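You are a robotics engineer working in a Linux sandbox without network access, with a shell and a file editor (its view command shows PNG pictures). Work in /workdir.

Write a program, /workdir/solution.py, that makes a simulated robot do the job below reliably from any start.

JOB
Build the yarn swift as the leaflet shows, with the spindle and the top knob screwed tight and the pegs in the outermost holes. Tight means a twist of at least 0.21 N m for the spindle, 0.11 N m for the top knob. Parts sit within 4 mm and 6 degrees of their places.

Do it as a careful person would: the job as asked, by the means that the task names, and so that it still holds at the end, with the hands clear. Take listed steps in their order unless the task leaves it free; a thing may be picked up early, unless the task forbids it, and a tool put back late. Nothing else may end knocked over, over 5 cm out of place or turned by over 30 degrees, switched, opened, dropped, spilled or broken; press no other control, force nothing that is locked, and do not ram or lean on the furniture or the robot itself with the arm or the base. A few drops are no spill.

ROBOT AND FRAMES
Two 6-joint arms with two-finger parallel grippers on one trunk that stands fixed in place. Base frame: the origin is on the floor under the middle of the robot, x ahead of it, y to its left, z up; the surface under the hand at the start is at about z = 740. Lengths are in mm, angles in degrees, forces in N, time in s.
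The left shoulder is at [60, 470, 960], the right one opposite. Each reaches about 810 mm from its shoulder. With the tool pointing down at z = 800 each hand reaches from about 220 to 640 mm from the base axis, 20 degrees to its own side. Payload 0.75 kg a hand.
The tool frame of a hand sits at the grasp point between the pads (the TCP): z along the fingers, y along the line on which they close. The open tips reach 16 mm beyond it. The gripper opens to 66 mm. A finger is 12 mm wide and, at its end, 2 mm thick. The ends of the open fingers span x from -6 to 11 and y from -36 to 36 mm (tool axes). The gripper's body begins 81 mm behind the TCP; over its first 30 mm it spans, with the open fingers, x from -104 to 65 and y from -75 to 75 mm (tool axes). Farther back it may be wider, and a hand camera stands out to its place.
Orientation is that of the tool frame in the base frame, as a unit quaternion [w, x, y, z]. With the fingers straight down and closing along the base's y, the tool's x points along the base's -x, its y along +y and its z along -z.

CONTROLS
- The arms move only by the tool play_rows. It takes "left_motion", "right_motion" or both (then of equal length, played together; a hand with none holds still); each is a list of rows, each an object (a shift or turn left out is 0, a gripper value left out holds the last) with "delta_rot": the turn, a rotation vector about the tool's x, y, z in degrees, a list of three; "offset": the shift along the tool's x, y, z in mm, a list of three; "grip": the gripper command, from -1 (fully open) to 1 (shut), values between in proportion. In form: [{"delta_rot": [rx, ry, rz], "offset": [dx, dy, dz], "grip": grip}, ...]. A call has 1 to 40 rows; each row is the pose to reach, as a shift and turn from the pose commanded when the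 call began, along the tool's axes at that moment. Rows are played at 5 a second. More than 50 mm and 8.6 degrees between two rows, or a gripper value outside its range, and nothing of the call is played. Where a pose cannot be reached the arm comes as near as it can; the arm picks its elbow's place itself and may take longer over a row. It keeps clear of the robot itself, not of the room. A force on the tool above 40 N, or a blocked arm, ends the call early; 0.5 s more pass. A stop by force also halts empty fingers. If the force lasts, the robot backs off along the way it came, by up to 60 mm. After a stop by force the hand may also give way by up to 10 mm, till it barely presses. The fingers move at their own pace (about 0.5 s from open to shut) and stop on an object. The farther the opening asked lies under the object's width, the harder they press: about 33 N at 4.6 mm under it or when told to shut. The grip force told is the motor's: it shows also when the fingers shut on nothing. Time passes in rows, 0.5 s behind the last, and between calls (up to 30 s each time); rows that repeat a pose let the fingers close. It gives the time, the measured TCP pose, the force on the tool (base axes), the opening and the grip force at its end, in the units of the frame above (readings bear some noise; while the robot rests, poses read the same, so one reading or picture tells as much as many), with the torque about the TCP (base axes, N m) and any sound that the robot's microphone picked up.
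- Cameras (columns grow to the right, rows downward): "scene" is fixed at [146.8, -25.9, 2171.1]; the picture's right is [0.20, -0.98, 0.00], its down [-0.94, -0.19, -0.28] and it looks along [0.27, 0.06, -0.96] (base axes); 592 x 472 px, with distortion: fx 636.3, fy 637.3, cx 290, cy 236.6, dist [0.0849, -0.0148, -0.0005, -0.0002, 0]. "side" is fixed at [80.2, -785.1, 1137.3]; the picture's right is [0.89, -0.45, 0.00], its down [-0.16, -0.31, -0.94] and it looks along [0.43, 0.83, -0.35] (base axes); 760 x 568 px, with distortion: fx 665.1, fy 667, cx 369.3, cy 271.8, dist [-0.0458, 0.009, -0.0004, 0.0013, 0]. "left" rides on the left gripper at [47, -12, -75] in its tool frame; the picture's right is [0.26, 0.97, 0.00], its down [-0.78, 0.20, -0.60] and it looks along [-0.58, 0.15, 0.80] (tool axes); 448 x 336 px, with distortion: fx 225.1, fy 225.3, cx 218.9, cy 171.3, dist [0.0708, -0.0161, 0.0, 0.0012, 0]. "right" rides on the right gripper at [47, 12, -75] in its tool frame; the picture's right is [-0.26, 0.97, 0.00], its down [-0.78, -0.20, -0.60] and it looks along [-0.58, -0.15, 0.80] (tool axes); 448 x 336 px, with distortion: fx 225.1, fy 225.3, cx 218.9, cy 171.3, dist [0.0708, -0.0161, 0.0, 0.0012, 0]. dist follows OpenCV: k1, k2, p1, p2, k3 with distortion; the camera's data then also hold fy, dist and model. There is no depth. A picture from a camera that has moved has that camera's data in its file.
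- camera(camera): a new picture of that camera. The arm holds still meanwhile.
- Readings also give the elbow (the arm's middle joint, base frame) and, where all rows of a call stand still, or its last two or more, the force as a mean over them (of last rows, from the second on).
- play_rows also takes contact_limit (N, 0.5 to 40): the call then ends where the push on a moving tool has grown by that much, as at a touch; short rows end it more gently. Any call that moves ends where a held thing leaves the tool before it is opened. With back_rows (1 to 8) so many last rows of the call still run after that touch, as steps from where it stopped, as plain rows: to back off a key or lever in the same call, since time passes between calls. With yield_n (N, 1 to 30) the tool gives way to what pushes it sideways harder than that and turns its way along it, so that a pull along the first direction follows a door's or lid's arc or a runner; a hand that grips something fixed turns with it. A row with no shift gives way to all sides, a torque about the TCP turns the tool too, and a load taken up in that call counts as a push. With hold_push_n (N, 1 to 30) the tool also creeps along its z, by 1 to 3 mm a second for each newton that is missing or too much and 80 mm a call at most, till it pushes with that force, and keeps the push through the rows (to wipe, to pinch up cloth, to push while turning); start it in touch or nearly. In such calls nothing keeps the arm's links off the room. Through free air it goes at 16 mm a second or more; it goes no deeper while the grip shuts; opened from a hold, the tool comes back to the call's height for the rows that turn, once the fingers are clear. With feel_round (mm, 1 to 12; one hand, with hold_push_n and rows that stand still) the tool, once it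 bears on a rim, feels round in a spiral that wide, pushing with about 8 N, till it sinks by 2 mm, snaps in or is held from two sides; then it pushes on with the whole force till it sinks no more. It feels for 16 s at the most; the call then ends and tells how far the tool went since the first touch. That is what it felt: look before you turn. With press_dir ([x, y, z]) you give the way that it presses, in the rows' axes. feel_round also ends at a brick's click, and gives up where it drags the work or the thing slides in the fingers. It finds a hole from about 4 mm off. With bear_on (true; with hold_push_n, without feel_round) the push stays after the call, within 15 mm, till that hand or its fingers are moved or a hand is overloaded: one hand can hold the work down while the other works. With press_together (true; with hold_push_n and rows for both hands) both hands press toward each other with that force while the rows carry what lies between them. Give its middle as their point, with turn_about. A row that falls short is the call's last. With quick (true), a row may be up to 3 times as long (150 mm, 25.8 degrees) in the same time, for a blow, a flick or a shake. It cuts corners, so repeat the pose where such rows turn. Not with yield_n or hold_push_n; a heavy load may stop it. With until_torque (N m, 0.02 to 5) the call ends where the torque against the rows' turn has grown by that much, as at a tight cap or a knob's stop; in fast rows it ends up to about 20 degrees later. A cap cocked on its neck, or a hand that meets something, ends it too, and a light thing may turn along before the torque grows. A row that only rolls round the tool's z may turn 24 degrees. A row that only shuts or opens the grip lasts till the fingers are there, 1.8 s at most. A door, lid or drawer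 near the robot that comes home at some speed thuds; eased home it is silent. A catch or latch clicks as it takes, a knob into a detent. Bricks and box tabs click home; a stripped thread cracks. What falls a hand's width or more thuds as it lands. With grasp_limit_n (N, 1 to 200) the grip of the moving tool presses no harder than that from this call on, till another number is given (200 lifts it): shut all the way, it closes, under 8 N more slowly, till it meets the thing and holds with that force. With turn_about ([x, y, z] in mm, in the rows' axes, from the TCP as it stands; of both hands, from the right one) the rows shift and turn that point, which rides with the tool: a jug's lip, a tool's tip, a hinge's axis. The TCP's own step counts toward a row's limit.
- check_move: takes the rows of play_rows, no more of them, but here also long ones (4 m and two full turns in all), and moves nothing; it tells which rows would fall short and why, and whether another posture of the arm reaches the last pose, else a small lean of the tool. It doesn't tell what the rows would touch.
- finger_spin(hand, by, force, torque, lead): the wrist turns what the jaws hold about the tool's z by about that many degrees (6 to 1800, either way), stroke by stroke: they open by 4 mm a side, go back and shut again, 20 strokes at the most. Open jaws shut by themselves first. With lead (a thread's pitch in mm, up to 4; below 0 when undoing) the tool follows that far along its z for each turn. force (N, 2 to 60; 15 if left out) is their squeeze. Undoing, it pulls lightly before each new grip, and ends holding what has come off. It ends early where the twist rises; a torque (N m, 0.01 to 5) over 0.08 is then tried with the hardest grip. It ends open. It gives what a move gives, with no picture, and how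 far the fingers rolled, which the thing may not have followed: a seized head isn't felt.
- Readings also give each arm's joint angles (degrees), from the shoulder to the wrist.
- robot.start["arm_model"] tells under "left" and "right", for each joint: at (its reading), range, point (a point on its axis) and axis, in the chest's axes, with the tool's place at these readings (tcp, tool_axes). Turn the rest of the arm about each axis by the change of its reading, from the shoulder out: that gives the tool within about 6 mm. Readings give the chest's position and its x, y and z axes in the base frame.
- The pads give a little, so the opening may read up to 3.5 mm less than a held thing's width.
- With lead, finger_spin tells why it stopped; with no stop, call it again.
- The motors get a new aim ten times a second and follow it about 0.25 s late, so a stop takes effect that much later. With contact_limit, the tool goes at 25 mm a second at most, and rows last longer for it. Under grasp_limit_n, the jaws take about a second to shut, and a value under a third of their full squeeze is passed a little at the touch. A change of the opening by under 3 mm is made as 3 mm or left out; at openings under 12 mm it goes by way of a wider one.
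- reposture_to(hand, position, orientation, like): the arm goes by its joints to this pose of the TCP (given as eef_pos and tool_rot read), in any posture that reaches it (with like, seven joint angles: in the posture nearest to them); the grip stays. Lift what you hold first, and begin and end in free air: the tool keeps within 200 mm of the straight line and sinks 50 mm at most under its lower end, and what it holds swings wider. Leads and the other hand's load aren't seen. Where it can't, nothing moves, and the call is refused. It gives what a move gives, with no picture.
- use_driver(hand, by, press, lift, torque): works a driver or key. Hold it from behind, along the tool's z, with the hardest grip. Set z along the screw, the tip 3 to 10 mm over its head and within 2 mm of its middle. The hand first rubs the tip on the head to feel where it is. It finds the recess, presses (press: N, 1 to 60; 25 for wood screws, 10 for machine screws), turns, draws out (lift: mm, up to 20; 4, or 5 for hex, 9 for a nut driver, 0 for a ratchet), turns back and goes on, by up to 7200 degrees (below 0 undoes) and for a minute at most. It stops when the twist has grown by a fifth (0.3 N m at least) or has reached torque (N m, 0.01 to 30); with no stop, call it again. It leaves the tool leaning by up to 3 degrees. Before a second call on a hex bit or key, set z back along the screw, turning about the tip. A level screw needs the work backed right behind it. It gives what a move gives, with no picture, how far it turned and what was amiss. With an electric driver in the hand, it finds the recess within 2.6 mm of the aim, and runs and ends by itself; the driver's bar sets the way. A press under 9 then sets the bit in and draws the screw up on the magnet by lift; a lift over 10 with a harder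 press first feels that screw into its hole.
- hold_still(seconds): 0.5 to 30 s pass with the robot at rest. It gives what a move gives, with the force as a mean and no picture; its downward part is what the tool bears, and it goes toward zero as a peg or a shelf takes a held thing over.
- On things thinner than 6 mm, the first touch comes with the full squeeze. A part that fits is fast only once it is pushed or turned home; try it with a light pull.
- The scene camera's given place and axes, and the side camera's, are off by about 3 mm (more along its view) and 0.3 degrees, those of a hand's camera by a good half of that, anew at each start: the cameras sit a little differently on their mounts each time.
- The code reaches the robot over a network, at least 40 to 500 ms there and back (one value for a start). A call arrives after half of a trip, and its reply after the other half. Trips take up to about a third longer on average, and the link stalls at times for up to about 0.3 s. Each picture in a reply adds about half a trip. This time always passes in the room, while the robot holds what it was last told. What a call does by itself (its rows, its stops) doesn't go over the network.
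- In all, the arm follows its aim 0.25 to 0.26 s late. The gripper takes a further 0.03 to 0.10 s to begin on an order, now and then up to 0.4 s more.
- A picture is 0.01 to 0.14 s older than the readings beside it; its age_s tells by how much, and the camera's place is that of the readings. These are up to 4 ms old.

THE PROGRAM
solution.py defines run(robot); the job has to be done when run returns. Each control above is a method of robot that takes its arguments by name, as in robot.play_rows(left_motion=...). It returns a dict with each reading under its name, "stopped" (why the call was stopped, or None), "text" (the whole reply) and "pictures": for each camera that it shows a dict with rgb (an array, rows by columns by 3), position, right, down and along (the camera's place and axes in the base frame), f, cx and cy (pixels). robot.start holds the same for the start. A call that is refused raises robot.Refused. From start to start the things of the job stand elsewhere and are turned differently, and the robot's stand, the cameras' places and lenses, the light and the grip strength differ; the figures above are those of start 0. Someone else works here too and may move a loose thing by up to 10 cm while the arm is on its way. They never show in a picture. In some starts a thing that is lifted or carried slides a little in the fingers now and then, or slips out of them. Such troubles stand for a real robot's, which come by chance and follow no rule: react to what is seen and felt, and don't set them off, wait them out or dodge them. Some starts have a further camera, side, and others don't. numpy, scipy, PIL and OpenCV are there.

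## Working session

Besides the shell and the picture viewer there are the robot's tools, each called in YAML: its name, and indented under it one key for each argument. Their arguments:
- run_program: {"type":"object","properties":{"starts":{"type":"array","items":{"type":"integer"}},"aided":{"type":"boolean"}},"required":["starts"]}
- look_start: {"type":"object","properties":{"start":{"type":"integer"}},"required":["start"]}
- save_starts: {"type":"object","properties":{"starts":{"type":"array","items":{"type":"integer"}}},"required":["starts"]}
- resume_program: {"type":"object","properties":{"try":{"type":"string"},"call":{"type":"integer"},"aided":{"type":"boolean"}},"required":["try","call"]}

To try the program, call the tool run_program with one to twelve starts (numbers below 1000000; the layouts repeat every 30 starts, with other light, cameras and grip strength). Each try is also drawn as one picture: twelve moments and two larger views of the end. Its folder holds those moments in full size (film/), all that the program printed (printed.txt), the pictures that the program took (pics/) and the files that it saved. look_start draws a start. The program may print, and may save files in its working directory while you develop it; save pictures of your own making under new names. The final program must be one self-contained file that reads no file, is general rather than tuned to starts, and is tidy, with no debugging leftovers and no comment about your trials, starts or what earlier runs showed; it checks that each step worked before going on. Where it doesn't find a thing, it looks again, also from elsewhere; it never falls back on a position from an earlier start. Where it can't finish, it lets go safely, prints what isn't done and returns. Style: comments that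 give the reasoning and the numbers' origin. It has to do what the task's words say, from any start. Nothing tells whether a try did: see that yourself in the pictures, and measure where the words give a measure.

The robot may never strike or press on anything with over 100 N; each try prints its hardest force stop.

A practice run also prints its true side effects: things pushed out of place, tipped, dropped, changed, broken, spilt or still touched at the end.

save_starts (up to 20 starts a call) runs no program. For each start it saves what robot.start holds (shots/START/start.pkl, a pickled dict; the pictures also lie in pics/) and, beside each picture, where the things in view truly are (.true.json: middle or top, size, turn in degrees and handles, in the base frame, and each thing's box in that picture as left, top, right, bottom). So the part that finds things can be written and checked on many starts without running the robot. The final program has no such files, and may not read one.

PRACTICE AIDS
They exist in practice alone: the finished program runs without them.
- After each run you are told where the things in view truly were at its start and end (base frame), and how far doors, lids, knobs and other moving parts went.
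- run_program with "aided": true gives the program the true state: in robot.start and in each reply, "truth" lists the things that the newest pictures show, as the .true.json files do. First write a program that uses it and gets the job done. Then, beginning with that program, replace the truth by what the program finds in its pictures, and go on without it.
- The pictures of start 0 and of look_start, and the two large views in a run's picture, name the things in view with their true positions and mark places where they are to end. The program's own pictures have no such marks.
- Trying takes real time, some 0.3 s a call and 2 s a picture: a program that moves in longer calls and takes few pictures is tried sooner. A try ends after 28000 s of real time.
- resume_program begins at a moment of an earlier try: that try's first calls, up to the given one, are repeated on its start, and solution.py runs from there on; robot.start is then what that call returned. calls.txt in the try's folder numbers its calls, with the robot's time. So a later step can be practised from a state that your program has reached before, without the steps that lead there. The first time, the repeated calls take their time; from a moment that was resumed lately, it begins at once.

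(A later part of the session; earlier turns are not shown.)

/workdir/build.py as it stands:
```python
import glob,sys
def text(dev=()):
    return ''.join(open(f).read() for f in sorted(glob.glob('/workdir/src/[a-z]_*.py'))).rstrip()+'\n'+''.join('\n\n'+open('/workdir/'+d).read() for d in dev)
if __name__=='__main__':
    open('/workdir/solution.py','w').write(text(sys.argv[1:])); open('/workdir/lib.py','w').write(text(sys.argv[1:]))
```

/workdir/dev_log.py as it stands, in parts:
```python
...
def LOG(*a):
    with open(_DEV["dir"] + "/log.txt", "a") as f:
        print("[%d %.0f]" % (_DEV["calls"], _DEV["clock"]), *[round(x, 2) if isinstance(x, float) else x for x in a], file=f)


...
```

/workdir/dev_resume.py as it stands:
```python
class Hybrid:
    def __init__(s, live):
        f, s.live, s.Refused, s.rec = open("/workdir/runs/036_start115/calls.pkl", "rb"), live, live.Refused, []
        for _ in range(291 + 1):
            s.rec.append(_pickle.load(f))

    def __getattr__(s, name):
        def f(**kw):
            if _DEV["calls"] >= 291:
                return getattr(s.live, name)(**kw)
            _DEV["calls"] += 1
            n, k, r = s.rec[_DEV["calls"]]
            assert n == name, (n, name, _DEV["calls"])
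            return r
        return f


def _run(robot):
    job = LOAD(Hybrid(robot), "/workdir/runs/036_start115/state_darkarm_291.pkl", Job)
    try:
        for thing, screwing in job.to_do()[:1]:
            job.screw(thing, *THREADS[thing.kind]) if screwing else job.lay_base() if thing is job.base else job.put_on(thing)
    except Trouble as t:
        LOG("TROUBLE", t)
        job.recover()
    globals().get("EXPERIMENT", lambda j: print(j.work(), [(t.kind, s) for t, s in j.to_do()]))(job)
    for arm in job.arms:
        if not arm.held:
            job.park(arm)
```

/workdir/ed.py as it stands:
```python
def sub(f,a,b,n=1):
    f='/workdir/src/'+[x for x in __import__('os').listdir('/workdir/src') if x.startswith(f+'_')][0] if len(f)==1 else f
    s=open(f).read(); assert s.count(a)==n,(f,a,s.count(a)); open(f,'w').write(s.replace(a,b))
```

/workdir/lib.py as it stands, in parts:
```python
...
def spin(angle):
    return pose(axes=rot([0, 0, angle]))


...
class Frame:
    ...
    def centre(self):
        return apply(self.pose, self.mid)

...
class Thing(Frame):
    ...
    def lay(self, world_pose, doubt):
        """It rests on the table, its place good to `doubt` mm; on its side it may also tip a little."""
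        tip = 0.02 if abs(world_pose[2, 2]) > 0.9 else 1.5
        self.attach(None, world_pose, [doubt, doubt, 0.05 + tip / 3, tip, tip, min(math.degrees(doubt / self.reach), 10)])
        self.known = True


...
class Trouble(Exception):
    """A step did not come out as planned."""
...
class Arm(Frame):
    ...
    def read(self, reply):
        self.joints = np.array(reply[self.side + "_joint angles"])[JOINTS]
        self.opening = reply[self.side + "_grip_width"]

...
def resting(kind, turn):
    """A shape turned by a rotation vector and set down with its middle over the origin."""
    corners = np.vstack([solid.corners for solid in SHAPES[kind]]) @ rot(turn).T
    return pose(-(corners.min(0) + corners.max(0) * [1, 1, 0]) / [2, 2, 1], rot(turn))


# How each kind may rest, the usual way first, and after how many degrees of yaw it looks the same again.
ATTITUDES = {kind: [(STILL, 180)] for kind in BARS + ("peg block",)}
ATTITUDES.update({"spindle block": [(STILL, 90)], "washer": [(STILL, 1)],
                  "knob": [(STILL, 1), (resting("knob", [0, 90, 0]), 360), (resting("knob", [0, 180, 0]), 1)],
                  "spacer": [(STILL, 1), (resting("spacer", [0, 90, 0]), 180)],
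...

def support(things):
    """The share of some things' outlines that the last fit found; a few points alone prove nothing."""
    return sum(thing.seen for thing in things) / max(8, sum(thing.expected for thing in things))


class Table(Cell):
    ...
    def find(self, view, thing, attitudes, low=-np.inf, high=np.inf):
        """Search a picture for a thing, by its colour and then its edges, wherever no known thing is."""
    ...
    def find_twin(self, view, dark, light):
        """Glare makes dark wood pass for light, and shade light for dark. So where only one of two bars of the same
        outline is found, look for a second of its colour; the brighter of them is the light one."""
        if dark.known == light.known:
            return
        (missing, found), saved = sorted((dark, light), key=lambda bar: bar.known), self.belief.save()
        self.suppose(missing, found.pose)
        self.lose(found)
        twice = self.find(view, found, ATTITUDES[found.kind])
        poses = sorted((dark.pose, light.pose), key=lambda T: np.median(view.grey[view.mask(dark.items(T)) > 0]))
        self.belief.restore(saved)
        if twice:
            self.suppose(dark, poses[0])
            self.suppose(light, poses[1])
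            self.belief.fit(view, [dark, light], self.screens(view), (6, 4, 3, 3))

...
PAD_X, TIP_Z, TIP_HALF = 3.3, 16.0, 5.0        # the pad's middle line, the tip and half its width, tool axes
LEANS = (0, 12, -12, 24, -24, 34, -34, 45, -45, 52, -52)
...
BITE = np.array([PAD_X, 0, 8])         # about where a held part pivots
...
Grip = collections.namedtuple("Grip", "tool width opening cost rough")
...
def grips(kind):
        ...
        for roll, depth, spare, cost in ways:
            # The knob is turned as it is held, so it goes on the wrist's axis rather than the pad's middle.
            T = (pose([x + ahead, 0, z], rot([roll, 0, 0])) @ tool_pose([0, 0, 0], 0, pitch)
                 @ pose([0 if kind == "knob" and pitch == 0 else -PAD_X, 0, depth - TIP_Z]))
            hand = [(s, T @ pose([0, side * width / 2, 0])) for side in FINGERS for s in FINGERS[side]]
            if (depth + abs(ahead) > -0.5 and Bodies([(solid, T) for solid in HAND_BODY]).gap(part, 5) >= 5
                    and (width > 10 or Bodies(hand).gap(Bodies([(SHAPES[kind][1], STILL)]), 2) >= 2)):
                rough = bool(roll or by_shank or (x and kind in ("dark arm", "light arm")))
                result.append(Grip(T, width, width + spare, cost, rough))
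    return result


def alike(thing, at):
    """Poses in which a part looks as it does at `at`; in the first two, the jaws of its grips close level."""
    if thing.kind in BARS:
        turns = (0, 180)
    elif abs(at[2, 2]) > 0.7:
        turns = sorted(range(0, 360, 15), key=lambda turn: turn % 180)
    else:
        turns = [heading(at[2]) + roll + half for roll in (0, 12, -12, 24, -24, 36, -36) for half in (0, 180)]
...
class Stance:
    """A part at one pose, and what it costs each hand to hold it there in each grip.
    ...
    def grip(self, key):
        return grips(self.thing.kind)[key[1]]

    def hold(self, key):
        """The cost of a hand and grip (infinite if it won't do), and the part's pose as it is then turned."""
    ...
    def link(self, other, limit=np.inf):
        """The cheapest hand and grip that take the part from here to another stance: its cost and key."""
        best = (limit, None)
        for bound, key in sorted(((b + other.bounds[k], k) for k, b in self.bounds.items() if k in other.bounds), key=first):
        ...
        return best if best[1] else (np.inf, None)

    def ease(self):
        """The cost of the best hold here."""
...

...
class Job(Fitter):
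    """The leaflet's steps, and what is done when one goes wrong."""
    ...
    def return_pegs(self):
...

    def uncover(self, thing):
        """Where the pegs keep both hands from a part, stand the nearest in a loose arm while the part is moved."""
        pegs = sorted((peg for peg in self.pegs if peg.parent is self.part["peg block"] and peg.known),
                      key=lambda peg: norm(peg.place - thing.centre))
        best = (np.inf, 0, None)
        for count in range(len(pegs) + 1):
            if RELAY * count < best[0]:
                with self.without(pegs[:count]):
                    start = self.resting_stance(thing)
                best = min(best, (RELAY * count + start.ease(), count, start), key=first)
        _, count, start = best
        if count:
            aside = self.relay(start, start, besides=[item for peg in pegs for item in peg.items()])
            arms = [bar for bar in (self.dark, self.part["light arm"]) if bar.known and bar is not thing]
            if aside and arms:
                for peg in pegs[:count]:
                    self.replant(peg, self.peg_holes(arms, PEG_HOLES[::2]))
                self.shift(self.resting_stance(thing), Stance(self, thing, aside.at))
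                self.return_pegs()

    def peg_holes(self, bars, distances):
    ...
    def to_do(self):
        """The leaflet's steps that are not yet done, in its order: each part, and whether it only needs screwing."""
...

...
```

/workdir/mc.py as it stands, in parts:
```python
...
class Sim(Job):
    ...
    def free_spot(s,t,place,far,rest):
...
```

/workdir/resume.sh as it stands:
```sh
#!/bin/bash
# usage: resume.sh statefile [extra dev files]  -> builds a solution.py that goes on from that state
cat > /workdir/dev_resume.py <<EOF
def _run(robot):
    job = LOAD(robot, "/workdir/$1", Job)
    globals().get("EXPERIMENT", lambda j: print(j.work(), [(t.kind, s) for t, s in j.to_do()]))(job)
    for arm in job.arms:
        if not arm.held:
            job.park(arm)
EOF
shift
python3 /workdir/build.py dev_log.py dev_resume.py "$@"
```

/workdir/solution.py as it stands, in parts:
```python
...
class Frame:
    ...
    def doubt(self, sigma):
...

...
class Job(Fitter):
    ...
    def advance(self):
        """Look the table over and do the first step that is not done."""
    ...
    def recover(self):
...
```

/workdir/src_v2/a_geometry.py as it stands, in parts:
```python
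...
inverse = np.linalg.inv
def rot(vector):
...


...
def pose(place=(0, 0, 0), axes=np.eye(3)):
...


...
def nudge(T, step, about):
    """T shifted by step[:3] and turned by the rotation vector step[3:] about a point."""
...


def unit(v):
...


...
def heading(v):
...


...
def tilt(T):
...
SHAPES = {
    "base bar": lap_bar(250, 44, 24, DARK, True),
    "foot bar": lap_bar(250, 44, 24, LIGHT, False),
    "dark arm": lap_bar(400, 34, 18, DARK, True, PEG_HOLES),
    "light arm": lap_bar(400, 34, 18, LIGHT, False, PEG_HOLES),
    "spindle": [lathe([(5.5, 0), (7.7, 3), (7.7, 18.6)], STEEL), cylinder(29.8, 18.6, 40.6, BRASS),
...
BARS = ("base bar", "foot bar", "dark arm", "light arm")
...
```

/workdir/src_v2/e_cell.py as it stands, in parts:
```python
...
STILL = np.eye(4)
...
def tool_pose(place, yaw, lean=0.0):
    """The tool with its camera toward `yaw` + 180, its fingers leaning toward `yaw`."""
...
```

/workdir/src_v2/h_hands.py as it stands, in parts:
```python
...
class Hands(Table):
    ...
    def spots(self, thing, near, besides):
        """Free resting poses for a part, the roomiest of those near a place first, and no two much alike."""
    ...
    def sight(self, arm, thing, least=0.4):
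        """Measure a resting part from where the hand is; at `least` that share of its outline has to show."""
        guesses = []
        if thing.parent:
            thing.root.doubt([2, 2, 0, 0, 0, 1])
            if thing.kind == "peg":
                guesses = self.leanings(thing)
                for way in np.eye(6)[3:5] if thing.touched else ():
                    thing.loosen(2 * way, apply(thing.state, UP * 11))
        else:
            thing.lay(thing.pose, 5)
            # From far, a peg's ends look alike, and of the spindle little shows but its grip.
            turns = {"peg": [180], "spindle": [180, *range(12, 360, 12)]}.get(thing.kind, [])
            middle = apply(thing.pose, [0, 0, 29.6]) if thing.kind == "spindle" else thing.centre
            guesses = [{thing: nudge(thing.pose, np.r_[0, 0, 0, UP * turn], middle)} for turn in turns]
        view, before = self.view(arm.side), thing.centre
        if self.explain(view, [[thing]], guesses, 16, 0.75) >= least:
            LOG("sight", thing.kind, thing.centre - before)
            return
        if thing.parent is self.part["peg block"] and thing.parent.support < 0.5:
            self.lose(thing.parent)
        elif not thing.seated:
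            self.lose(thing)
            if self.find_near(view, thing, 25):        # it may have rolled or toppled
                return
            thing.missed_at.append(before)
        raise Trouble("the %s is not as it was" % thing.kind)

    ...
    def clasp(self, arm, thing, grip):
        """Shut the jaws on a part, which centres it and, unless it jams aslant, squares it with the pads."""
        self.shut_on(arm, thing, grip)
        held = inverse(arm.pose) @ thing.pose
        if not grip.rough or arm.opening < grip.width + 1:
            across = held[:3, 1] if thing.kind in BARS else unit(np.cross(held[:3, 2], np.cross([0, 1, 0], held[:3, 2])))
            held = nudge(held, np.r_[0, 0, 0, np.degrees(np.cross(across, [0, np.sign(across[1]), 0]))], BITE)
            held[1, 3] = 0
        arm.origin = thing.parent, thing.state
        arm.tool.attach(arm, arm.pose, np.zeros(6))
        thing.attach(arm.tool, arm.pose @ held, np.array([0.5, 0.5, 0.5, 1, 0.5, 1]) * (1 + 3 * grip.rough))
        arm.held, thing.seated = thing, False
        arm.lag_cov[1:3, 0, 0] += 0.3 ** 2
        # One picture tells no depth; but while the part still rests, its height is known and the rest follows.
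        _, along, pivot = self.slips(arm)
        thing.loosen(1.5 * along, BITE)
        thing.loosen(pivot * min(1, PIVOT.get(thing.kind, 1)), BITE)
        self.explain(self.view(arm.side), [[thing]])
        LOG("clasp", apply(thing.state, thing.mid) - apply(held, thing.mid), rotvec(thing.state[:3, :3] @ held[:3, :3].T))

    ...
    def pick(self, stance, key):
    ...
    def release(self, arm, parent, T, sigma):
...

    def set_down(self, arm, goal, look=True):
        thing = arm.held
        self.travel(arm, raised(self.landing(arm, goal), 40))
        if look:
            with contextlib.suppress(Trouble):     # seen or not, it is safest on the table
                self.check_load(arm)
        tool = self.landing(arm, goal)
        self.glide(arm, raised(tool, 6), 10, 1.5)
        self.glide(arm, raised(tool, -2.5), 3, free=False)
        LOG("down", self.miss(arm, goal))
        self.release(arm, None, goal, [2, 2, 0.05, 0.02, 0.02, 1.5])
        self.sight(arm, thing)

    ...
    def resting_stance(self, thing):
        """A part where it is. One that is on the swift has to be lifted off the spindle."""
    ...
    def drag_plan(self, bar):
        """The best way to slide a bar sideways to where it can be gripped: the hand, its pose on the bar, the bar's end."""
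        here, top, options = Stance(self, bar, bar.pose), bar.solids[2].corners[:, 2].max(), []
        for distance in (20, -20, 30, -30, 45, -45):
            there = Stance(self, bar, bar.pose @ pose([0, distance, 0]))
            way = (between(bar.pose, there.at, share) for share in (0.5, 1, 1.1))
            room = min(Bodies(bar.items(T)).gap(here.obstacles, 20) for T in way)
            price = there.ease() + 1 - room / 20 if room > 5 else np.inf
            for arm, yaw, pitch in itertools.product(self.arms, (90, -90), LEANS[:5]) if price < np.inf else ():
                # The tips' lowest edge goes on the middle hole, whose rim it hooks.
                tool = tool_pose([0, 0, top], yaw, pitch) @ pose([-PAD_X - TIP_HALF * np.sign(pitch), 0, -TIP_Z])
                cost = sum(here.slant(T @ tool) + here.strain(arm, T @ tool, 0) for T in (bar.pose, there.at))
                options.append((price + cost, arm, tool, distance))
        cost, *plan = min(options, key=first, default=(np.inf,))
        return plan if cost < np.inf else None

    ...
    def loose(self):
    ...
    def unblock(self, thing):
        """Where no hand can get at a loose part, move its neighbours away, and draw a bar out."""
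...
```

```bash
cd /workdir; export OMP_NUM_THREADS=1 OPENBLAS_NUM_THREADS=1; cp -r src src_v3; grep -n "def tilt" -A4 src/a_geometry.py; grep -n "def tool_pose" -A6 src/*.py; sed -n 128,175p src/c_world.py; grep -n "def withdraw" -A14 src/e_cell.py; cat > /tmp/e.py <<'EOF'
from ed import sub
sub('f', '''ATTITUDES = {kind: [(STILL, 180)] for kind in BARS + ("peg block",)}
ATTITUDES.update({"spindle block": [(STILL, 90)], "washer": [(STILL, 1)],
''', '''ATTITUDES = {kind: [(STILL, 180), (resting(kind, [90, 0, 0]), 360)] for kind in BARS}
ATTITUDES.update({"peg block": [(STILL, 180)], "spindle block": [(STILL, 90)], "washer": [(STILL, 1)],
''')
sub('f', '''def support(things):''', '''def on_side(thing):
    return thing.kind in BARS and tilt(thing.pose) > 45


def support(things):''')
sub('f', '''        twice = self.find(view, found, ATTITUDES[found.kind])''', '''        twice = self.find(view, found, ATTITUDES[found.kind][:1])''')
sub('g', '''                result.append(Grip(T, width, width + spare, cost, rough))
    return result
''', '''                result.append(Grip(T, width, width + spare, cost, rough))
    return result + (web_grips(SHAPES[kind][2]) if kind in BARS else [])


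def web_grips(web):
    """The grips on a bar that lies on its side: 14 mm deep, on the web that its notch leaves."""
    (_, _, low), (_, side, high) = web.corners.min(0), web.corners.max(0)
    bite = pose([0, side - 7, (low + high) / 2], rot([-90, 0, 0]))
    return [Grip(bite @ tool_pose([0, 0, 0], yaw, pitch) @ pose([-PAD_X, 0, 7 - TIP_Z]), high - low, high - low + 16, 0, True)
            for yaw in (0, 180) for pitch in LEANS[:5]]
''')
sub('h', '''            # From far, a peg's ends look alike, and of the spindle little shows but its grip.
            turns = {"peg": [180], "spindle": [180, *range(12, 360, 12)]}.get(thing.kind, [])
''', '''            # From far, a peg's ends look alike, and of the spindle little shows but its grip. A bar on its side
            # fits well whichever way its notch faces, so both ways are always tried.
            turns = {"peg": [180], "spindle": [180, *range(12, 360, 12)]}.get(thing.kind, [180] * on_side(thing))
''')
sub('h', '''guesses, 16, 0.75) >= least:''', '''guesses, 16, np.inf if on_side(thing) else 0.75) >= least:''')
sub('h', '''            across = held[:3, 1] if thing.kind in BARS else unit(np.cross(held[:3, 2], np.cross([0, 1, 0], held[:3, 2])))
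            held = nudge(held, np.r_[0, 0, 0, np.degrees(np.cross(across, [0, np.sign(across[1]), 0]))], BITE)
            held[1, 3] = 0
''', '''            across = (held[:3, 1 + on_side(thing)] if thing.kind in BARS
                      else unit(np.cross(held[:3, 2], np.cross([0, 1, 0], held[:3, 2]))))
            held = nudge(held, np.r_[0, 0, 0, np.degrees(np.cross(across, [0, np.sign(across[1]), 0]))], BITE)
            held[1, 3] = inverse(grip.tool)[1, 3] * on_side(thing)
''')
sub('h', '''    def set_down(self, arm, goal, look=True):
''', '''    def set_down(self, arm, goal, look=True, falls_to=None):
''')
sub('h', '''        self.release(arm, None, goal, [2, 2, 0.05, 0.02, 0.02, 1.5])''', '''        self.release(arm, None, goal if falls_to is None else falls_to, [2, 2, 0.05, 0.02, 0.02, 1.5])''')
sub('h', '''        for distance in (20, -20, 30, -30, 45, -45):''', '''        for distance in () if on_side(bar) else (20, -20, 30, -30, 45, -45):''')
s=open('/workdir/src/h_hands.py').read().rstrip('\n')
s+='''

    def lay_flat(self, bar):
        """Lower a bar that has fallen on its side onto one edge, tipped by 40 degrees; from 29 on it falls flat."""
        self.unblock(bar)
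        start, half, best = self.resting_stance(bar), bar.solids[2].corners[:, 1].max(), (np.inf, None)
        for cost, flat in itertools.islice(self.spots(bar, bar.centre, ()), 100):
            cost += Stance(self, bar, flat).ease() if cost < best[0] else 0
            for side in (1, -1) if cost < best[0] else ():
                tipped = Stance(self, bar, flat @ nudge(STILL, np.r_[0, 0, 0, -50 * side, 0, 0], np.array([0, side * half, 0])))
                price, key = start.link(tipped, best[0] - cost)
                best = min(best, (cost + price, key, tipped, flat), key=first)
        if not best[1]:
            raise Trouble("no hand can lay the %s flat" % bar.kind)
        _, key, tipped, flat = best
        LOG("lay flat", bar.kind, best[0], key[0].side, flat[:3, 3], heading(flat[:, 0]))
        self.pick(start, key)
        self.set_down(key[0], tipped.hold(key)[1], falls_to=flat)
        if on_side(bar):
            raise Trouble("the %s still lies on its side" % bar.kind)


'''
open('/workdir/src/h_hands.py','w').write(s)
sub('j', '''        self.return_pegs()
        for thing in self.loose() if''', '''        for bar in filter(on_side, self.loose()):
            self.lay_flat(bar)
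        self.return_pegs()
        for thing in self.loose() if''')
EOF
PYTHONPATH=. python3 /tmp/e.py; python3 build.py dev_log.py; grep -n "def nudge" -A6 src/a_geometry.py; tail -5 src_v3/h_hands.py | cat -A | tail -4; sed -n 1,60p mc.py
```

```text
92:def tilt(T):
93-    return math.degrees(math.acos(np.clip(T[2, 2], -1, 1)))
94-
95-
96-TABLE, DARK, LIGHT, WHITE, BLACK, BLUE, BRASS, STEEL, HOLE, ROBOT = range(10)
src/e_cell.py:7:def tool_pose(place, yaw, lean=0.0):
src/e_cell.py-8-    """The tool with its camera toward `yaw` + 180, its fingers leaning toward `yaw`."""
src/e_cell.py-9-    return pose(place, rot(UP * yaw) @ rot([0, 180 - lean, 0]))
src/e_cell.py-10-
src/e_cell.py-11-
src/e_cell.py-12-def grip_for(opening):
src/e_cell.py-13-    return float(np.clip(1 - 2 * opening / FULL_OPENING, -1, 1))
    return np.vstack([np.radians(np.cross(points, axes)).T, np.transpose(axes)])


class Thing(Frame):
    def __init__(self, belief, kind):
        super().__init__(belief, None, np.eye(4), np.zeros(6))
        self.kind, self.solids = kind, SHAPES[kind]
        corners = np.vstack([s.corners for s in self.solids])
        self.mid = (corners.min(0) + corners.max(0)) / 2
        self.reach = np.linalg.norm(corners - self.mid, axis=1).max()
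        self.seen, self.expected, self.blank = 0.0, 0.0, False
        self.seat, self.seated, self.tight, self.touched = None, False, False, False
        self.missed_at = []                # where a close look did not show it

    @property
    def support(self):
        return self.seen / (self.expected + 1e-9)

    @property
    def root(self):
        return self.parent.root if isinstance(self.parent, Thing) else self

    def items(self, at=None):
        T = self.pose if at is None else at
        return [(solid, T) for solid in self.solids]

    def lay(self, world_pose, doubt):
        """It rests on the table, its place good to `doubt` mm; on its side it may also tip a little."""
        tip = 0.02 if abs(world_pose[2, 2]) > 0.9 else 1.5
        self.attach(None, world_pose, [doubt, doubt, 0.05 + tip / 3, tip, tip, min(math.degrees(doubt / self.reach), 10)])
        self.known = True


151:    def withdraw(self, arm, T):
152-        """Move straight toward T for as far as the arm reaches."""
153-        aims = (between(arm.pose, T, share) for share in (1, 0.8, 0.6, 0.4, 0.2))
154-        self.glide(arm, next((aim for aim in aims if arm.reach(aim, -2) is not None), T), 10)
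155-
156-    def press(self, arm, force):
157-        """Bear straight down with a force; with none, the joints are left slack within their friction."""
158-        self.expect_free(self.follow(arm, [arm.pressing(arm.joints, force)], free=False))
159-
160-    def park(self, arm):
161-        """Draw the arm in beside its shoulder, out of the cameras' and the other arm's way."""
162-        if not arm.parked:
163-            outward = np.sign(arm.shoulder[1])
164-            aim = tool_pose(arm.shoulder + [210, outward * 170, 110], outward * 39)
165-            # A held bar is turned so that it does not point at the shoulder.
54:def nudge(T, step, about):
55-    """T shifted by step[:3] and turned by the rotation vector step[3:] about a point."""
56-    turn = rot(step[3:])
57-    return pose(about + step[:3] - turn @ about, turn) @ T
58-
59-
60-def unit(v):
                break$
        raise Trouble("no hand can take the %s to its place" % thing.kind)$
$
$
"""Offline Monte Carlo of the whole motion plan with a perfect robot. usage: mc.py first last [drop]"""
import sys,time,pickle,glob,os,traceback
import t16,lib
from lib import *
from multiprocessing import Pool
lib.SHOW=lambda *a:None
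class Sim(Job):
    def follow(s,arm,path,grip=None,free=True,**k):
        arm.joints=np.array(path[-1],float); s.rows+=len(path)
        if grip is not None: arm.opening=(1-grip)*33
        arm.tool.attach(arm,arm.pose,np.zeros(6)); return {'stopped':None}
    def press(s,arm,f): pass
    def set_jaws(s,arm,o): arm.opening=o if o else (arm.grip.width-1 if arm.grip else 0)
    def view(s,n): return None
    def explain(s,*a,**k): return 1
    def hole_shows(s,*a): return False
    def stroke(s,arm,push):
        for k,(z,_,_) in THREADS.items():
            if s.part[k].seated: s.part[k].state[2,3]=z
        return True
    def tighten(s,*a): return True
    def clasp(s,arm,t,g):
        Job.clasp(s,arm,t,g); s.log.append('%s:%s%d'%(t.kind,arm.side[0],lean(arm.pose))+'*'*bool(g.cost))
        if g.rough: t.state=nudge(t.state,np.r_[0,0,0,arm.pose[2,:3]*s.rng.normal()*1.5],BITE)
    def pick(s,stance,key):
        old=s.check_load; t=stance.thing
        def check(arm):
            if t.kind in BARS and abs(inverse(t.state)[0,3])>25 and s.rng.random()<.3:
                a=s.rng.uniform(0,8); opts=[nudge(t.state,np.r_[0,0,0,0,k*a,0],BITE) for k in (1,-1)]
                t.state=min(opts,key=lambda T:apply(arm.pose@T,t.mid)[2])
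        s.check_load=check
        try: Job.pick(s,stance,key)
        finally: del s.check_load
    def set_down(s,arm,goal,look=True):
        t=arm.held; Job.set_down(s,arm,goal,look); t.state=pose(np.r_[s.rng.normal(size=2)*1.5,0])@t.state; s.log.append('>(%d,%d)'%tuple(goal[:2,3]))
    def swing(s,a): Job.swing(s,a); s.log.append('swing%d'%a)
    def route(s,arm,goal,opening):
        try: return Job.route(s,arm,goal,opening)
        except Trouble:
            if 'why' in sys.argv: s.log.append('{'+s.why(arm,goal,opening)+'}')
            raise
    def why(s,arm,goal,opening):
        obs=[('deck',DECK_ITEMS),('leaf',s.leaflets),('clutter',s.clutter),('other',s.other(arm).items())]+[(t.kind,t.items()) for t in s.known() if t is not arm.held]
        obs=[(n,Bodies(i)) for n,i in obs if i]
        def parts(q):
            T=arm.truth(q)[0]; out=[]
            for n,items in (('hand',arm.hand_items(T,opening)),('link',arm.link_items(q)[1:]),('load',[(a,T@at) for a,at in arm.load()])):
                if items:
                    B=Bodies(items); out+=[(B.gap(o,40),n,nm) for nm,o in obs]+[(B.low[:,2].min()-TABLE_Z,n,'table')]
            return (*min(out),*T[:3,3],lean(T))
        f='%.0f %s/%s at %.0f,%.0f,%.0f l%.0f'
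        path=arm.arch(goal,TABLE_Z+300,.6)
        return 'from '+f%parts(arm.joints)+'; to '+f%parts(goal)+'; worst '+f%min(map(parts,path))
    def recover(s):
        if 'why' in sys.argv: s.log.append('<'+'>'.join(f.name for f in traceback.extract_tb(sys.exc_info()[2])[2:])+'>')
        Job.recover(s)
    def free_spot(s,t,place,far,rest):
        fl=Floor(s,[i for i in s.standing([t]) if apply(i[1],i[0].corners)[:,2].min()<TABLE_Z+45])
        for _ in range(200):
            T=pose(np.r_[place[:2]+bearing(s.rng.uniform(0,360))[:2]*s.rng.uniform(20,far),TABLE_Z])@rest()
```

```bash
cd /workdir; export OMP_NUM_THREADS=1 OPENBLAS_NUM_THREADS=1; cat > /tmp/e.py <<'EOF'
from ed import sub
sub('c', '''        """It rests on the table, its place good to `doubt` mm; on its side it may also tip a little."""
        tip = 0.02 if abs(world_pose[2, 2]) > 0.9 else 1.5
''', '''        """It rests on the table, its place good to `doubt` mm; on its side a round thing may also tip a little."""
        tip = 0.02 if abs(world_pose[2, 2]) > 0.9 or self.kind in BARS else 1.5
''')
sub('/workdir/mc.py', '''    def set_down(s,arm,goal,look=True):
        t=arm.held; Job.set_down(s,arm,goal,look);''', '''    def set_down(s,arm,goal,look=True,falls_to=None):
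        t=arm.held; Job.set_down(s,arm,goal,look,falls_to);''')
EOF
PYTHONPATH=. python3 /tmp/e.py; python3 build.py dev_log.py; sed -n 60,140p mc.py; cat dev_log.py | head -70
```

```text
            T=pose(np.r_[place[:2]+bearing(s.rng.uniform(0,360))[:2]*s.rng.uniform(20,far),TABLE_Z])@rest()
            if fl.room(T[None,:3,3]*0,footprint(t.items(T)))[0]>(3 if far>100 else 15): return T
    def review(s):
        for a in s.arms: s.park(a)
        s.n+=1
        if s.n==s.when and s.loose():
            t=s.loose()[s.rng.integers(len(s.loose()))]; R=t.pose.copy(); R[:3,3]=[0,0,t.place[2]-TABLE_Z]
            T=s.free_spot(t,t.place,100,lambda:spin(s.rng.normal()*10)@R)
            if T is not None: t.lay(T,1); s.log.append('MOVED %s(%d,%d)'%(t.kind,*T[:2,3]))
        if s.drop and s.part['knob'].tight and sum(p.seated for p in s.pegs)==s.drop-1:
            s.drop=0; t=[p for p in s.pegs if not p.seated][0]; a=min(s.arms,key=lambda a:norm((t.place-a.shoulder)[:2]))
            hole=s.base.place+181*bearing(heading(a.shoulder-s.base.place)+s.rng.normal()*30)
            T=s.free_spot(t,hole,110,lambda:spin(s.rng.uniform(0,360))@ATTITUDES['peg'][0][0])
            if T is not None: t.lay(T,1); s.log.append('DROPPED(%d,%d)'%tuple(t.centre[:2]))
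SRC=[d for d in sorted(glob.glob('runs/03[1-9]_start*')+glob.glob('runs/0[4-9]*_start*')*('new' in sys.argv)) if os.path.exists(d+'/log.txt') and open(d+'/log.txt').read(2) in ('[2','[3','[4') and open(d+'/log.txt').read(3)[2]==' ']
BY={}
for d in SRC: BY.setdefault(int(d.split('start')[1])%30,[]).append(d)
def make(seed,drop=False):
    rng=np.random.default_rng(seed); opts=BY.get(seed%30,[str(seed%30)]); src=opts[rng.integers(len(opts))]
    t16.Dry=Sim; c=t16.dry(src); c.rng,c.rows,c.n=rng,0,0
    c.when=rng.integers(1,10) if rng.random()<.5 else 0; c.drop=rng.integers(1,5)*drop
    for a in c.arms: a.state=rng.normal(size=len(a.ERRORS))*a.ERRORS; a.parked=True; a.pressing=lambda q,f:q; a.opening=66
    for t in c.known():
        if not t.parent: t.state=nudge(t.state,np.r_[rng.normal(size=2)*2,0,0,0,rng.normal()*.5],t.centre)
    lib.LOG=lambda *a: c.log.append('['+' '.join(map(str,a[1:]))+']') if a[0] in('TROUBLE','RECOVER','RETRY') else c.log.append(a[0].upper()) if a[0] in ('drag','work free') else None
    return c,src
def one(seed):
    t=time.time()
    try: c,src=make(seed,'drop' in sys.argv); r=c.work()
    except Exception: return '%d CRASH %s'%(seed,traceback.format_exc()[-500:])
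    log=[k for k,_ in itertools.groupby(c.log)]
    if 'why' in sys.argv:
        first=[i for i,x in enumerate(log) if x[0] in '[{']
        if first: log=log[max(0,first[0]-2):first[0]+3]
    return '%d %s %s %.0fs %d %s'%(seed,'FAIL' if r else 'trouble' if any(x[0]=='[' for x in log) else 'ok',src[-9:],time.time()-t,c.rows,' '.join(log).replace(' bar','').replace(' arm',''))
if __name__=='__main__':
    seeds=range(int(sys.argv[1]),int(sys.argv[2])) if ',' not in sys.argv[1] else [int(x) for x in sys.argv[1].split(',') if x]
    with Pool(int(os.environ.get("NP",2))) as p:
        for r in p.imap_unordered(one,seeds): print(r,flush=True)
import pickle as _pickle, os as _os, time as _time, traceback as _tb
np.set_printoptions(precision=2, suppress=True, linewidth=220)
_DEV = {"n": 0, "clock": 0, "dir": ".", "calls": 0}


def LOG(*a):
    with open(_DEV["dir"] + "/log.txt", "a") as f:
        print("[%d %.0f]" % (_DEV["calls"], _DEV["clock"]), *[round(x, 2) if isinstance(x, float) else x for x in a], file=f)


def SHOW(view, things, screens, scale=1.4):
    im = ((view.rgb[..., ::-1] / 255.) ** .75 * 255).astype(np.uint8)
    im = cv2.resize(im, None, fx=scale, fy=scale, interpolation=cv2.INTER_CUBIC)
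    if things:
        o = Outline(view, things, screens)
        if len(o.owner):
            e, w = o.measure(view, 3)
            for p, r, w in zip(o.pixels, e, w):
                cv2.circle(im, tuple(np.round(((p + .5) * scale - .5) * 16).astype(int)), 12,
                           (0, 255, 0) if abs(r) < 1.3 and w > .3 else (0, 0, 255) if w > .3 else (255, 0, 255), -1, cv2.LINE_AA, 4)
    cv2.imwrite(_DEV["dir"] + "/fit%03d_%d.jpg" % (_DEV["calls"], _DEV["n"]), im)
    _DEV["n"] += 1


class Recorder:
    def __init__(self, robot):
        self._r, self.start, self.Refused = robot, robot.start, robot.Refused
        self._f = open("calls.pkl", "wb")
        _pickle.dump(robot.start, self._f)

    def __getattr__(self, name):
        def f(**kw):
            r = getattr(self._r, name)(**kw)
            _DEV["calls"] += 1
            _DEV["n"] = 0
            _DEV["clock"] = r.get("clock", _DEV["clock"])
            _pickle.dump((name, kw, r), self._f)
            self._f.flush()
            if r.get("stopped"):
                LOG("STOPPED", name, r["stopped"])
            return r
        return f


def SAVE(c, name):
    r, c.robot = c.robot, None
    _pickle.dump(_flat(c), open(_DEV["dir"] + "/state_%s.pkl" % name, "wb"))
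    c.robot = r
    LOG("SAVED", name, "after call", _DEV["calls"])


def _flat(c):
    import io

    class P(_pickle.Pickler):
        def persistent_id(self, o):
            if isinstance(o, type) and globals().get(o.__name__) is o:
                return o.__name__

        def reducer_override(self, o):
            if isinstance(o, Grip):
                return Grip, tuple(o)
            if not isinstance(o, type) and globals().get(type(o).__name__) is type(o) and type(o).__name__ != "Rotation":
                return object.__new__, (type(o),), o.__dict__
            return NotImplemented
    f = io.BytesIO()
    P(f).dump((_DEV["calls"], c.__dict__))
    return f.getvalue()
```

```bash
cd /workdir; export OMP_NUM_THREADS=1 OPENBLAS_NUM_THREADS=1; cat > /tmp/e.py <<'EOF'
from ed import sub
sub('/workdir/mc.py', '''        if s.drop and s.part''', '''        if 'side' in sys.argv and s.to_do() and s.to_do()[0][0].kind==s.fall:
            t=s.part[s.fall]; s.fall=None; k=s.rng.uniform(0,.7); yaw=heading(t.pose[:,0])+180*s.rng.integers(2)
            T=s.free_spot(t,t.centre*(1-k)+k*s.base.centre,101,lambda:spin(yaw+s.rng.normal()*15)@ATTITUDES[t.kind][1][0])
            if T is not None: t.lay(T,1); s.log.append('SIDE %s(%d,%d)'%(t.kind,*t.centre[:2]))
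        if s.drop and s.part''')
sub('/workdir/mc.py', '''    for a in c.arms: a.state=''', '''    c.fall=BARS[seed%4]
    for a in c.arms: a.state=''')
sub('/workdir/mc.py', '''('drag','work free')''', '''('drag','work free','lay flat')''')
EOF
PYTHONPATH=. python3 /tmp/e.py; timeout 400 python3 mc.py 0 24 side new > mc/side.txt; python3 - <<'EOF'
for l in open('/workdir/mc/side.txt'):
    i=l.find('SIDE'); print(l[:32], l[i:i+150].strip() if i>0 else l[32:300].strip())
EOF
```

```text
1 ok 4_start61 27s 1935 spacer:l SIDE foot(428,319) LAY FLAT foot:l0 >(500,347) foot:l12 spindle:l43* spacer:l11 washer:l0 dark:r24 light:l0 washer:r23 swing30 knob:l24 >(575,310) kno
0 trouble _start210 39s 2371 SID SIDE base(593,13) [base no hand can lay the base flat ] MOVED base(520,-43) LAY FLAT base:r23 >(481,-73) washer:l0 >(505,290) base:r11 >(415,-40) base
2 ok 4_start62 37s 2272 washer:l SIDE dark(272,-80) LAY FLAT dark:r0 WORK FREE >(283,-115) dark:l12 light:l0 swing-30 washer:l0 knob:r11 >(335,20) knob:l0 peg:r18 swing135 peg:r0 swin
3 ok 31_start3 30s 2065 base:l0  SIDE light(232,178) LAY FLAT light:l0 >(248,55) light:l0 washer:r24 >(270,25) washer:l0 knob:l0 peg:r12 swing-90 peg:r12 swing-90 peg:r12 swing-90 peg
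4 ok 4_start64 25s 2074 SIDE bas SIDE base(516,-113) LAY FLAT base:r0 >(495,-92) knob:l24 >(600,455) base:r12 >(405,-10) base:l12 >(450,60) foot:l0 spindle:l52 spacer:l0 washer:l12 da
5 ok _start125 23s 2046 washer:l SIDE foot(338,336) LAY FLAT foot:l0 >(327,375) foot:l0 spindle:l44 spacer:l11 washer:l11 dark:l12 swing-30 light:l0 washer:l12 knob:l0 swing30 peg:r18
6 trouble 6 36s 2237 washer:l0 > SIDE dark(249,-126) LAY FLAT dark:r0 [dark no clear way for the right hand ] >(240,-126) LAY FLAT dark:r12 >(450,-356) dark:r0 >(240,-50) dark:l0 swin
7 ok 31_start7 36s 2193 washer:l SIDE light(285,332) LAY FLAT light:l0 WORK FREE >(448,390) light:l11 washer:l0 swing15 knob:l0 peg:r0 swing60 peg:r0 swing90 peg:r0 swing90 peg:r0
8 ok 4_start68 21s 1699 SIDE bas SIDE base(387,103) LAY FLAT base:l0 >(442,92) base:l0 >(470,385) foot:l12 MOVED dark(503,-249) spindle:l39* spacer:l0 washer:l11 dark:r11* >(435,15) d
9 ok 3_start39 37s 2304 washer:l SIDE foot(310,343) LAY FLAT foot:l0 >(297,345) foot:l0 spindle:l0 >(515,413) spindle:l51 spacer:l0 washer:l11 dark:r15* >(290,-45) dark:l0 MOVED knob(
10 FAIL _start130 32s 739 foot:l SIDE dark(285,-144) [dark no hand can lay the dark flat ] MOVED washer(394,-372) [dark no hand can lay the dark flat ]
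11 ok 3_start41 30s 2156 knob:l0 SIDE light(296,130) LAY FLAT light:l0 >(243,135) light:l0 washer:r34 knob:l0 peg:r12 swing-105 peg:r0 swing-90 peg:r0
12 FAIL _start132 33s 1232 SIDE  SIDE base(508,76) LAY FLAT base:l11 >(467,60) base:l11 >(445,90) washer:l33 >(520,270) foot:l0 spindle:l45 spacer:l0 washer:l0 dark:r0 >(310,-105) dar
13 ok _start133 30s 2176 base:l1 SIDE foot(313,171) LAY FLAT foot:l0 >(342,205) foot:l0 spindle:l43* spacer:l0 washer:r24 >(320,85) washer:l0 dark:l34* >(500,295) dark:l0 light:l0 was
14 ok 1_start14 31s 2010 base:l1 SIDE dark(278,-35) LAY FLAT dark:r0 >(438,-165) dark:r24 MOVED knob(585,348) light:l0 washer:r23 knob:l0 peg:r0 swing45 peg:r0 swing90 peg:r0 swing90
15 FAIL _start135 37s 1009 spind SIDE light(330,188) [light no hand can lay the light flat ]
16 ok _start136 28s 1870 SIDE ba SIDE base(507,-19) LAY FLAT base:l24 >(466,18) base:l11 >(445,105) foot:l0 spindle:l39* spacer:l24 MOVED light(289,228) washer:l0 dark:l24 swing-30 li
17 ok _start137 22s 2181 DRAG ba SIDE foot(332,247) LAY FLAT foot:l0 >(337,277) foot:l0 spindle:l0 >(483,244) spindle:l45 spacer:l0 washer:r0 >(390,-25) washer:l12 dark:r16* >(390,-70
18 ok _start138 32s 2216 base:r2 SIDE dark(325,-23) LAY FLAT dark:r0 >(371,-160) dark:r0 >(305,20) dark:l0 light:l0 washer:l11 knob:l0 swing-30 peg:r19 swing-90 peg:r19 swing-90 peg:r
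19 ok 2_start19 34s 2150 washer: SIDE light(243,179) LAY FLAT light:l0 >(550,283) light:l0 swing30 washer:l0 knob:l0 peg:r0 swing60 peg:r0 swing90 peg:r0 swing90 peg:r0
20 ok _start290 25s 2050 SIDE ba SIDE base(573,137) LAY FLAT base:l11 >(593,283) washer:l0 >(305,170) spacer:l44 >(425,590) base:l0 >(500,215) foot:l0 MOVED light(350,411) spindle:l46
21 ok _start111 27s 2141 spindle SIDE foot(378,159) LAY FLAT foot:l0 >(367,155) foot:l0 spindle:l52 spacer:l0 washer:l0 dark:r0 >(435,-70) dark:l23 swing45 light:l0 washer:r0 >(270,-5
22 ok _start112 36s 2448 peg:r12 SIDE dark(361,-119) LAY FLAT dark:r0 >(361,-140) dark:r0 >(310,-110) dark:l24 swing60 light:l0 washer:r0 >(325,-65) washer:l12 knob:l0 peg:r19 swing-6
23 ok _start113 29s 1935 base:l1 SIDE light(304,273) LAY FLAT light:l0 WORK FREE >(430,336) light:l0 washer:l0 swing30 knob:l0 peg:r0 swing30 peg:r0 swing-90 peg:r0 swing-90 peg:r0
```

run_program:
  starts: [302]

```text
start 302: the program ran to its end; ended at 1505 s after 803 calls; force stops 0; side effects: none; picture: runs/054_start302/film.png
truly, at the start (base frame, mm): swift base bar middle [557.0, -288.0, 752.0], turned 106.0 degrees; swift foot bar middle [318.0, 297.0, 752.0], turned -88.0 degrees; spacer middle [497.0, 165.0, 750.0], turned -15.0 degrees; thick washer middle [403.0, 55.0, 744.0], turned 42.0 degrees; swift arm middle [260.0, -295.0, 749.0], turned -87.0 degrees; swift arm middle [207.0, 187.0, 749.0], turned -89.0 degrees; thick washer middle [271.0, 59.0, 744.0], turned 60.0 degrees; yarn peg middle [390.0, -228.0, 807.0], turned -98.0 degrees; yarn peg middle [384.0, -276.0, 807.0], turned -98.0 degrees; yarn peg middle [377.0, -324.0, 807.0], turned -98.0 degrees; yarn peg middle [371.0, -371.0, 807.0], turned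 -98.0 degrees; spindle middle [519.0, 17.0, 755.0], turned 87.0 degrees; top knob middle [501.0, -88.0, 752.0], turned -54.0 degrees; peg block middle [380.0, -300.0, 755.0], turned -98.0 degrees; steel rod middle [486.0, -578.0, 836.0], turned -90.0 degrees; cork brake ring middle [278.0, -570.0, 744.0], turned -90.0 degrees
truly, at the end (base frame, mm): swift base bar middle [424.0, 209.0, 752.0], turned -137.0 degrees; swift foot bar middle [424.0, 209.0, 752.0], turned -46.0 degrees; spacer middle [425.0, 209.0, 796.0], turned -21.0 degrees; thick washer middle [424.0, 210.0, 810.0], turned -176.0 degrees; swift arm middle [424.0, 210.0, 823.0], turned 156.0 degrees; swift arm middle [424.0, 210.0, 823.0], turned 66.0 degrees; thick washer middle [424.0, 210.0, 836.0], turned 95.0 degrees; yarn peg middle [349.0, 45.0, 876.0], turned -70.0 degrees; yarn peg middle [258.0, 282.0, 876.0], turned 170.0 degrees; yarn peg middle [499.0, 375.0, 876.0], turned 97.0 degrees; yarn peg middle [590.0, 138.0, 876.0], turned 70.0 degrees; spindle middle [424.0, 209.0, 798.0], turned -19.0 degrees; top knob middle [424.0, 209.0, 853.0], turned -179.0 degrees; steel rod middle [486.0, -628.0, 836.0], turned -90.0 degrees; steel rod middle [486.0, -678.0, 836.0], turned -90.0 degrees; steel rod middle [486.0, -578.0, 836.0], turned -90.0 degrees
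The swift is built.
```

```bash
cd /workdir; grep -n "TROUBLE\|RETRY\|lay flat\|STOPPED\|find .* arm" runs/054_start302/log.txt | cut -c1-220; grep "^12 " mc/side.txt | cut -c1-600
```

```text
3:[3 9] find light arm True [(0.64, 0.96, array([205., 198.]))]
4:[3 9] find dark arm True [(0.92, 0.93, array([ 257., -286.]))]
204:[280 566] STOPPED play_rows stopped in row 8 (left hand): the torque grew by the amount asked; the commanded pose is now the measured one
354:[447 832] STOPPED play_rows stopped in row 3 (left hand): it sank and bears again, or is held from two sides; the commanded pose is now the measured one
398:[490 893] RETRY the washer does not go into its place
490:[617 1205] STOPPED play_rows stopped in row 10 (left hand): the torque grew by the amount asked; the commanded pose is now the measured one
12 FAIL _start132 33s 1232 SIDE base(508,76) LAY FLAT base:l11 >(467,60) base:l11 >(445,90) washer:l33 >(520,270) foot:l0 spindle:l45 spacer:l0 washer:l0 dark:r0 >(310,-105) dark:l23 swing-15 light:l0 MOVED knob(545,95) washer:r34 [knob no hand can take the knob to its place ]
```

```bash
cd /workdir; ls runs/054_start302/state_* | tr '\n' ' '; sed -n 70,110p dev_log.py; cat > /tmp/exp1.py <<'EOF'
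def EXPERIMENT(job):
    job.base.doubt([6, 6, 0, 0, 0, 5])
    for arm in job.arms:
        arm.parked = False
    for _ in range(6):
        try:
            job.advance()
        except Trouble as t:
            LOG("TROUBLE", t)
            job.recover()
        if job.dark.seated:
            break
    print("dark seated", job.dark.seated)
EOF
cp /tmp/exp1.py e8.py; ./resume.sh $(ls runs/054_start302/state_darkarm_* | head -1) e8.py; tail -25 solution.py
```

```text
runs/054_start302/state_basebar_36.pkl runs/054_start302/state_darkarm_346.pkl runs/054_start302/state_footbar_119.pkl runs/054_start302/state_knob_507.pkl runs/054_start302/state_knob_screw_553.pkl runs/054_start302/state_lightarm_395.pkl runs/054_start302/state_peg_629.pkl runs/054_start302/state_peg_661.pkl runs/054_start302/state_peg_707.pkl runs/054_start302/state_peg_749.pkl runs/054_start302/state_spacer_292.pkl runs/054_start302/state_spindle_171.pkl runs/054_start302/state_spindle_screw_214.pkl runs/054_start302/state_washer_318.pkl runs/054_start302/state_washer_454.pkl 
def LOAD(robot, path, cls):
    import io

    class U(_pickle.Unpickler):
        def persistent_load(self, name):
            return globals()[name]
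    c = object.__new__(cls)
    _DEV["calls"], d = U(io.BytesIO(_pickle.load(open(path, "rb")))).load()
    c.__dict__.update(d)
    c.robot = robot
    return c


_run = run


def run(robot):
    t = _time.process_time()
    try:
        _run(robot if type(robot).__name__ == "Replay" else Recorder(robot))
    except Exception:
        LOG(_tb.format_exc())
        print(_tb.format_exc()[-600:])
    LOG("cpu", _time.process_time() - t)
        print(_tb.format_exc()[-600:])
    LOG("cpu", _time.process_time() - t)


def _run(robot):
    job = LOAD(robot, "/workdir/runs/054_start302/state_darkarm_346.pkl", Job)
    globals().get("EXPERIMENT", lambda j: print(j.work(), [(t.kind, s) for t, s in j.to_do()]))(job)
    for arm in job.arms:
        if not arm.held:
            job.park(arm)


def EXPERIMENT(job):
    job.base.doubt([6, 6, 0, 0, 0, 5])
    for arm in job.arms:
        arm.parked = False
    for _ in range(6):
        try:
            job.advance()
        except Trouble as t:
            LOG("TROUBLE", t)
            job.recover()
        if job.dark.seated:
            break
    print("dark seated", job.dark.seated)
```

resume_program:
  try: "053_start302"
  call: 369

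```text
start 302: the program ran to its end; ended at 849 s after 81 calls; force stops 0; side effects: none; picture: runs/055_start302/film.png
truly, at the start (base frame, mm): swift base bar middle [557.0, -288.0, 752.0], turned 106.0 degrees; swift foot bar middle [318.0, 297.0, 752.0], turned -88.0 degrees; spacer middle [497.0, 165.0, 750.0], turned -15.0 degrees; thick washer middle [403.0, 55.0, 744.0], turned 42.0 degrees; swift arm middle [260.0, -295.0, 749.0], turned -87.0 degrees; swift arm middle [207.0, 187.0, 749.0], turned -89.0 degrees; thick washer middle [271.0, 59.0, 744.0], turned 60.0 degrees; yarn peg middle [390.0, -228.0, 807.0], turned -98.0 degrees; yarn peg middle [384.0, -276.0, 807.0], turned -98.0 degrees; yarn peg middle [377.0, -324.0, 807.0], turned -98.0 degrees; yarn peg middle [371.0, -371.0, 807.0], turned -98.0 degrees; spindle middle [519.0, 17.0, 755.0], turned 87.0 degrees; top knob middle [501.0, -88.0, 752.0], turned -54.0 degrees; peg block middle [380.0, -300.0, 755.0], turned -98.0 degrees; steel rod middle [486.0, -578.0, 836.0], turned -90.0 degrees; cork brake ring middle [278.0, -570.0, 744.0], turned -90.0 degrees
truly, at the end (base frame, mm): swift base bar middle [428.0, 208.0, 752.0], turned -132.0 degrees; swift foot bar middle [428.0, 208.0, 752.0], turned -42.0 degrees; spacer middle [428.0, 208.0, 796.0], turned -11.0 degrees; thick washer middle [428.0, 208.0, 810.0], turned 60.0 degrees; swift arm middle [428.0, 208.0, 823.0], turned 3.0 degrees; swift arm middle [218.0, 187.0, 749.0], turned -90.0 degrees; thick washer middle [271.0, 59.0, 744.0], turned 60.0 degrees; yarn peg middle [390.0, -228.0, 807.0], turned -98.0 degrees; yarn peg middle [384.0, -276.0, 807.0], turned -98.0 degrees; yarn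 peg middle [378.0, -324.0, 807.0], turned -98.0 degrees; yarn peg middle [371.0, -371.0, 807.0], turned -98.0 degrees; spindle middle [428.0, 208.0, 798.0], turned -144.0 degrees; top knob middle [501.0, -88.0, 752.0], turned -54.0 degrees; steel rod middle [486.0, -628.0, 836.0], turned -90.0 degrees; steel rod middle [486.0, -678.0, 836.0], turned -90.0 degrees; yarn guide post middle [408.0, -740.0, 808.0], turned -90.0 degrees
dark seated True
```

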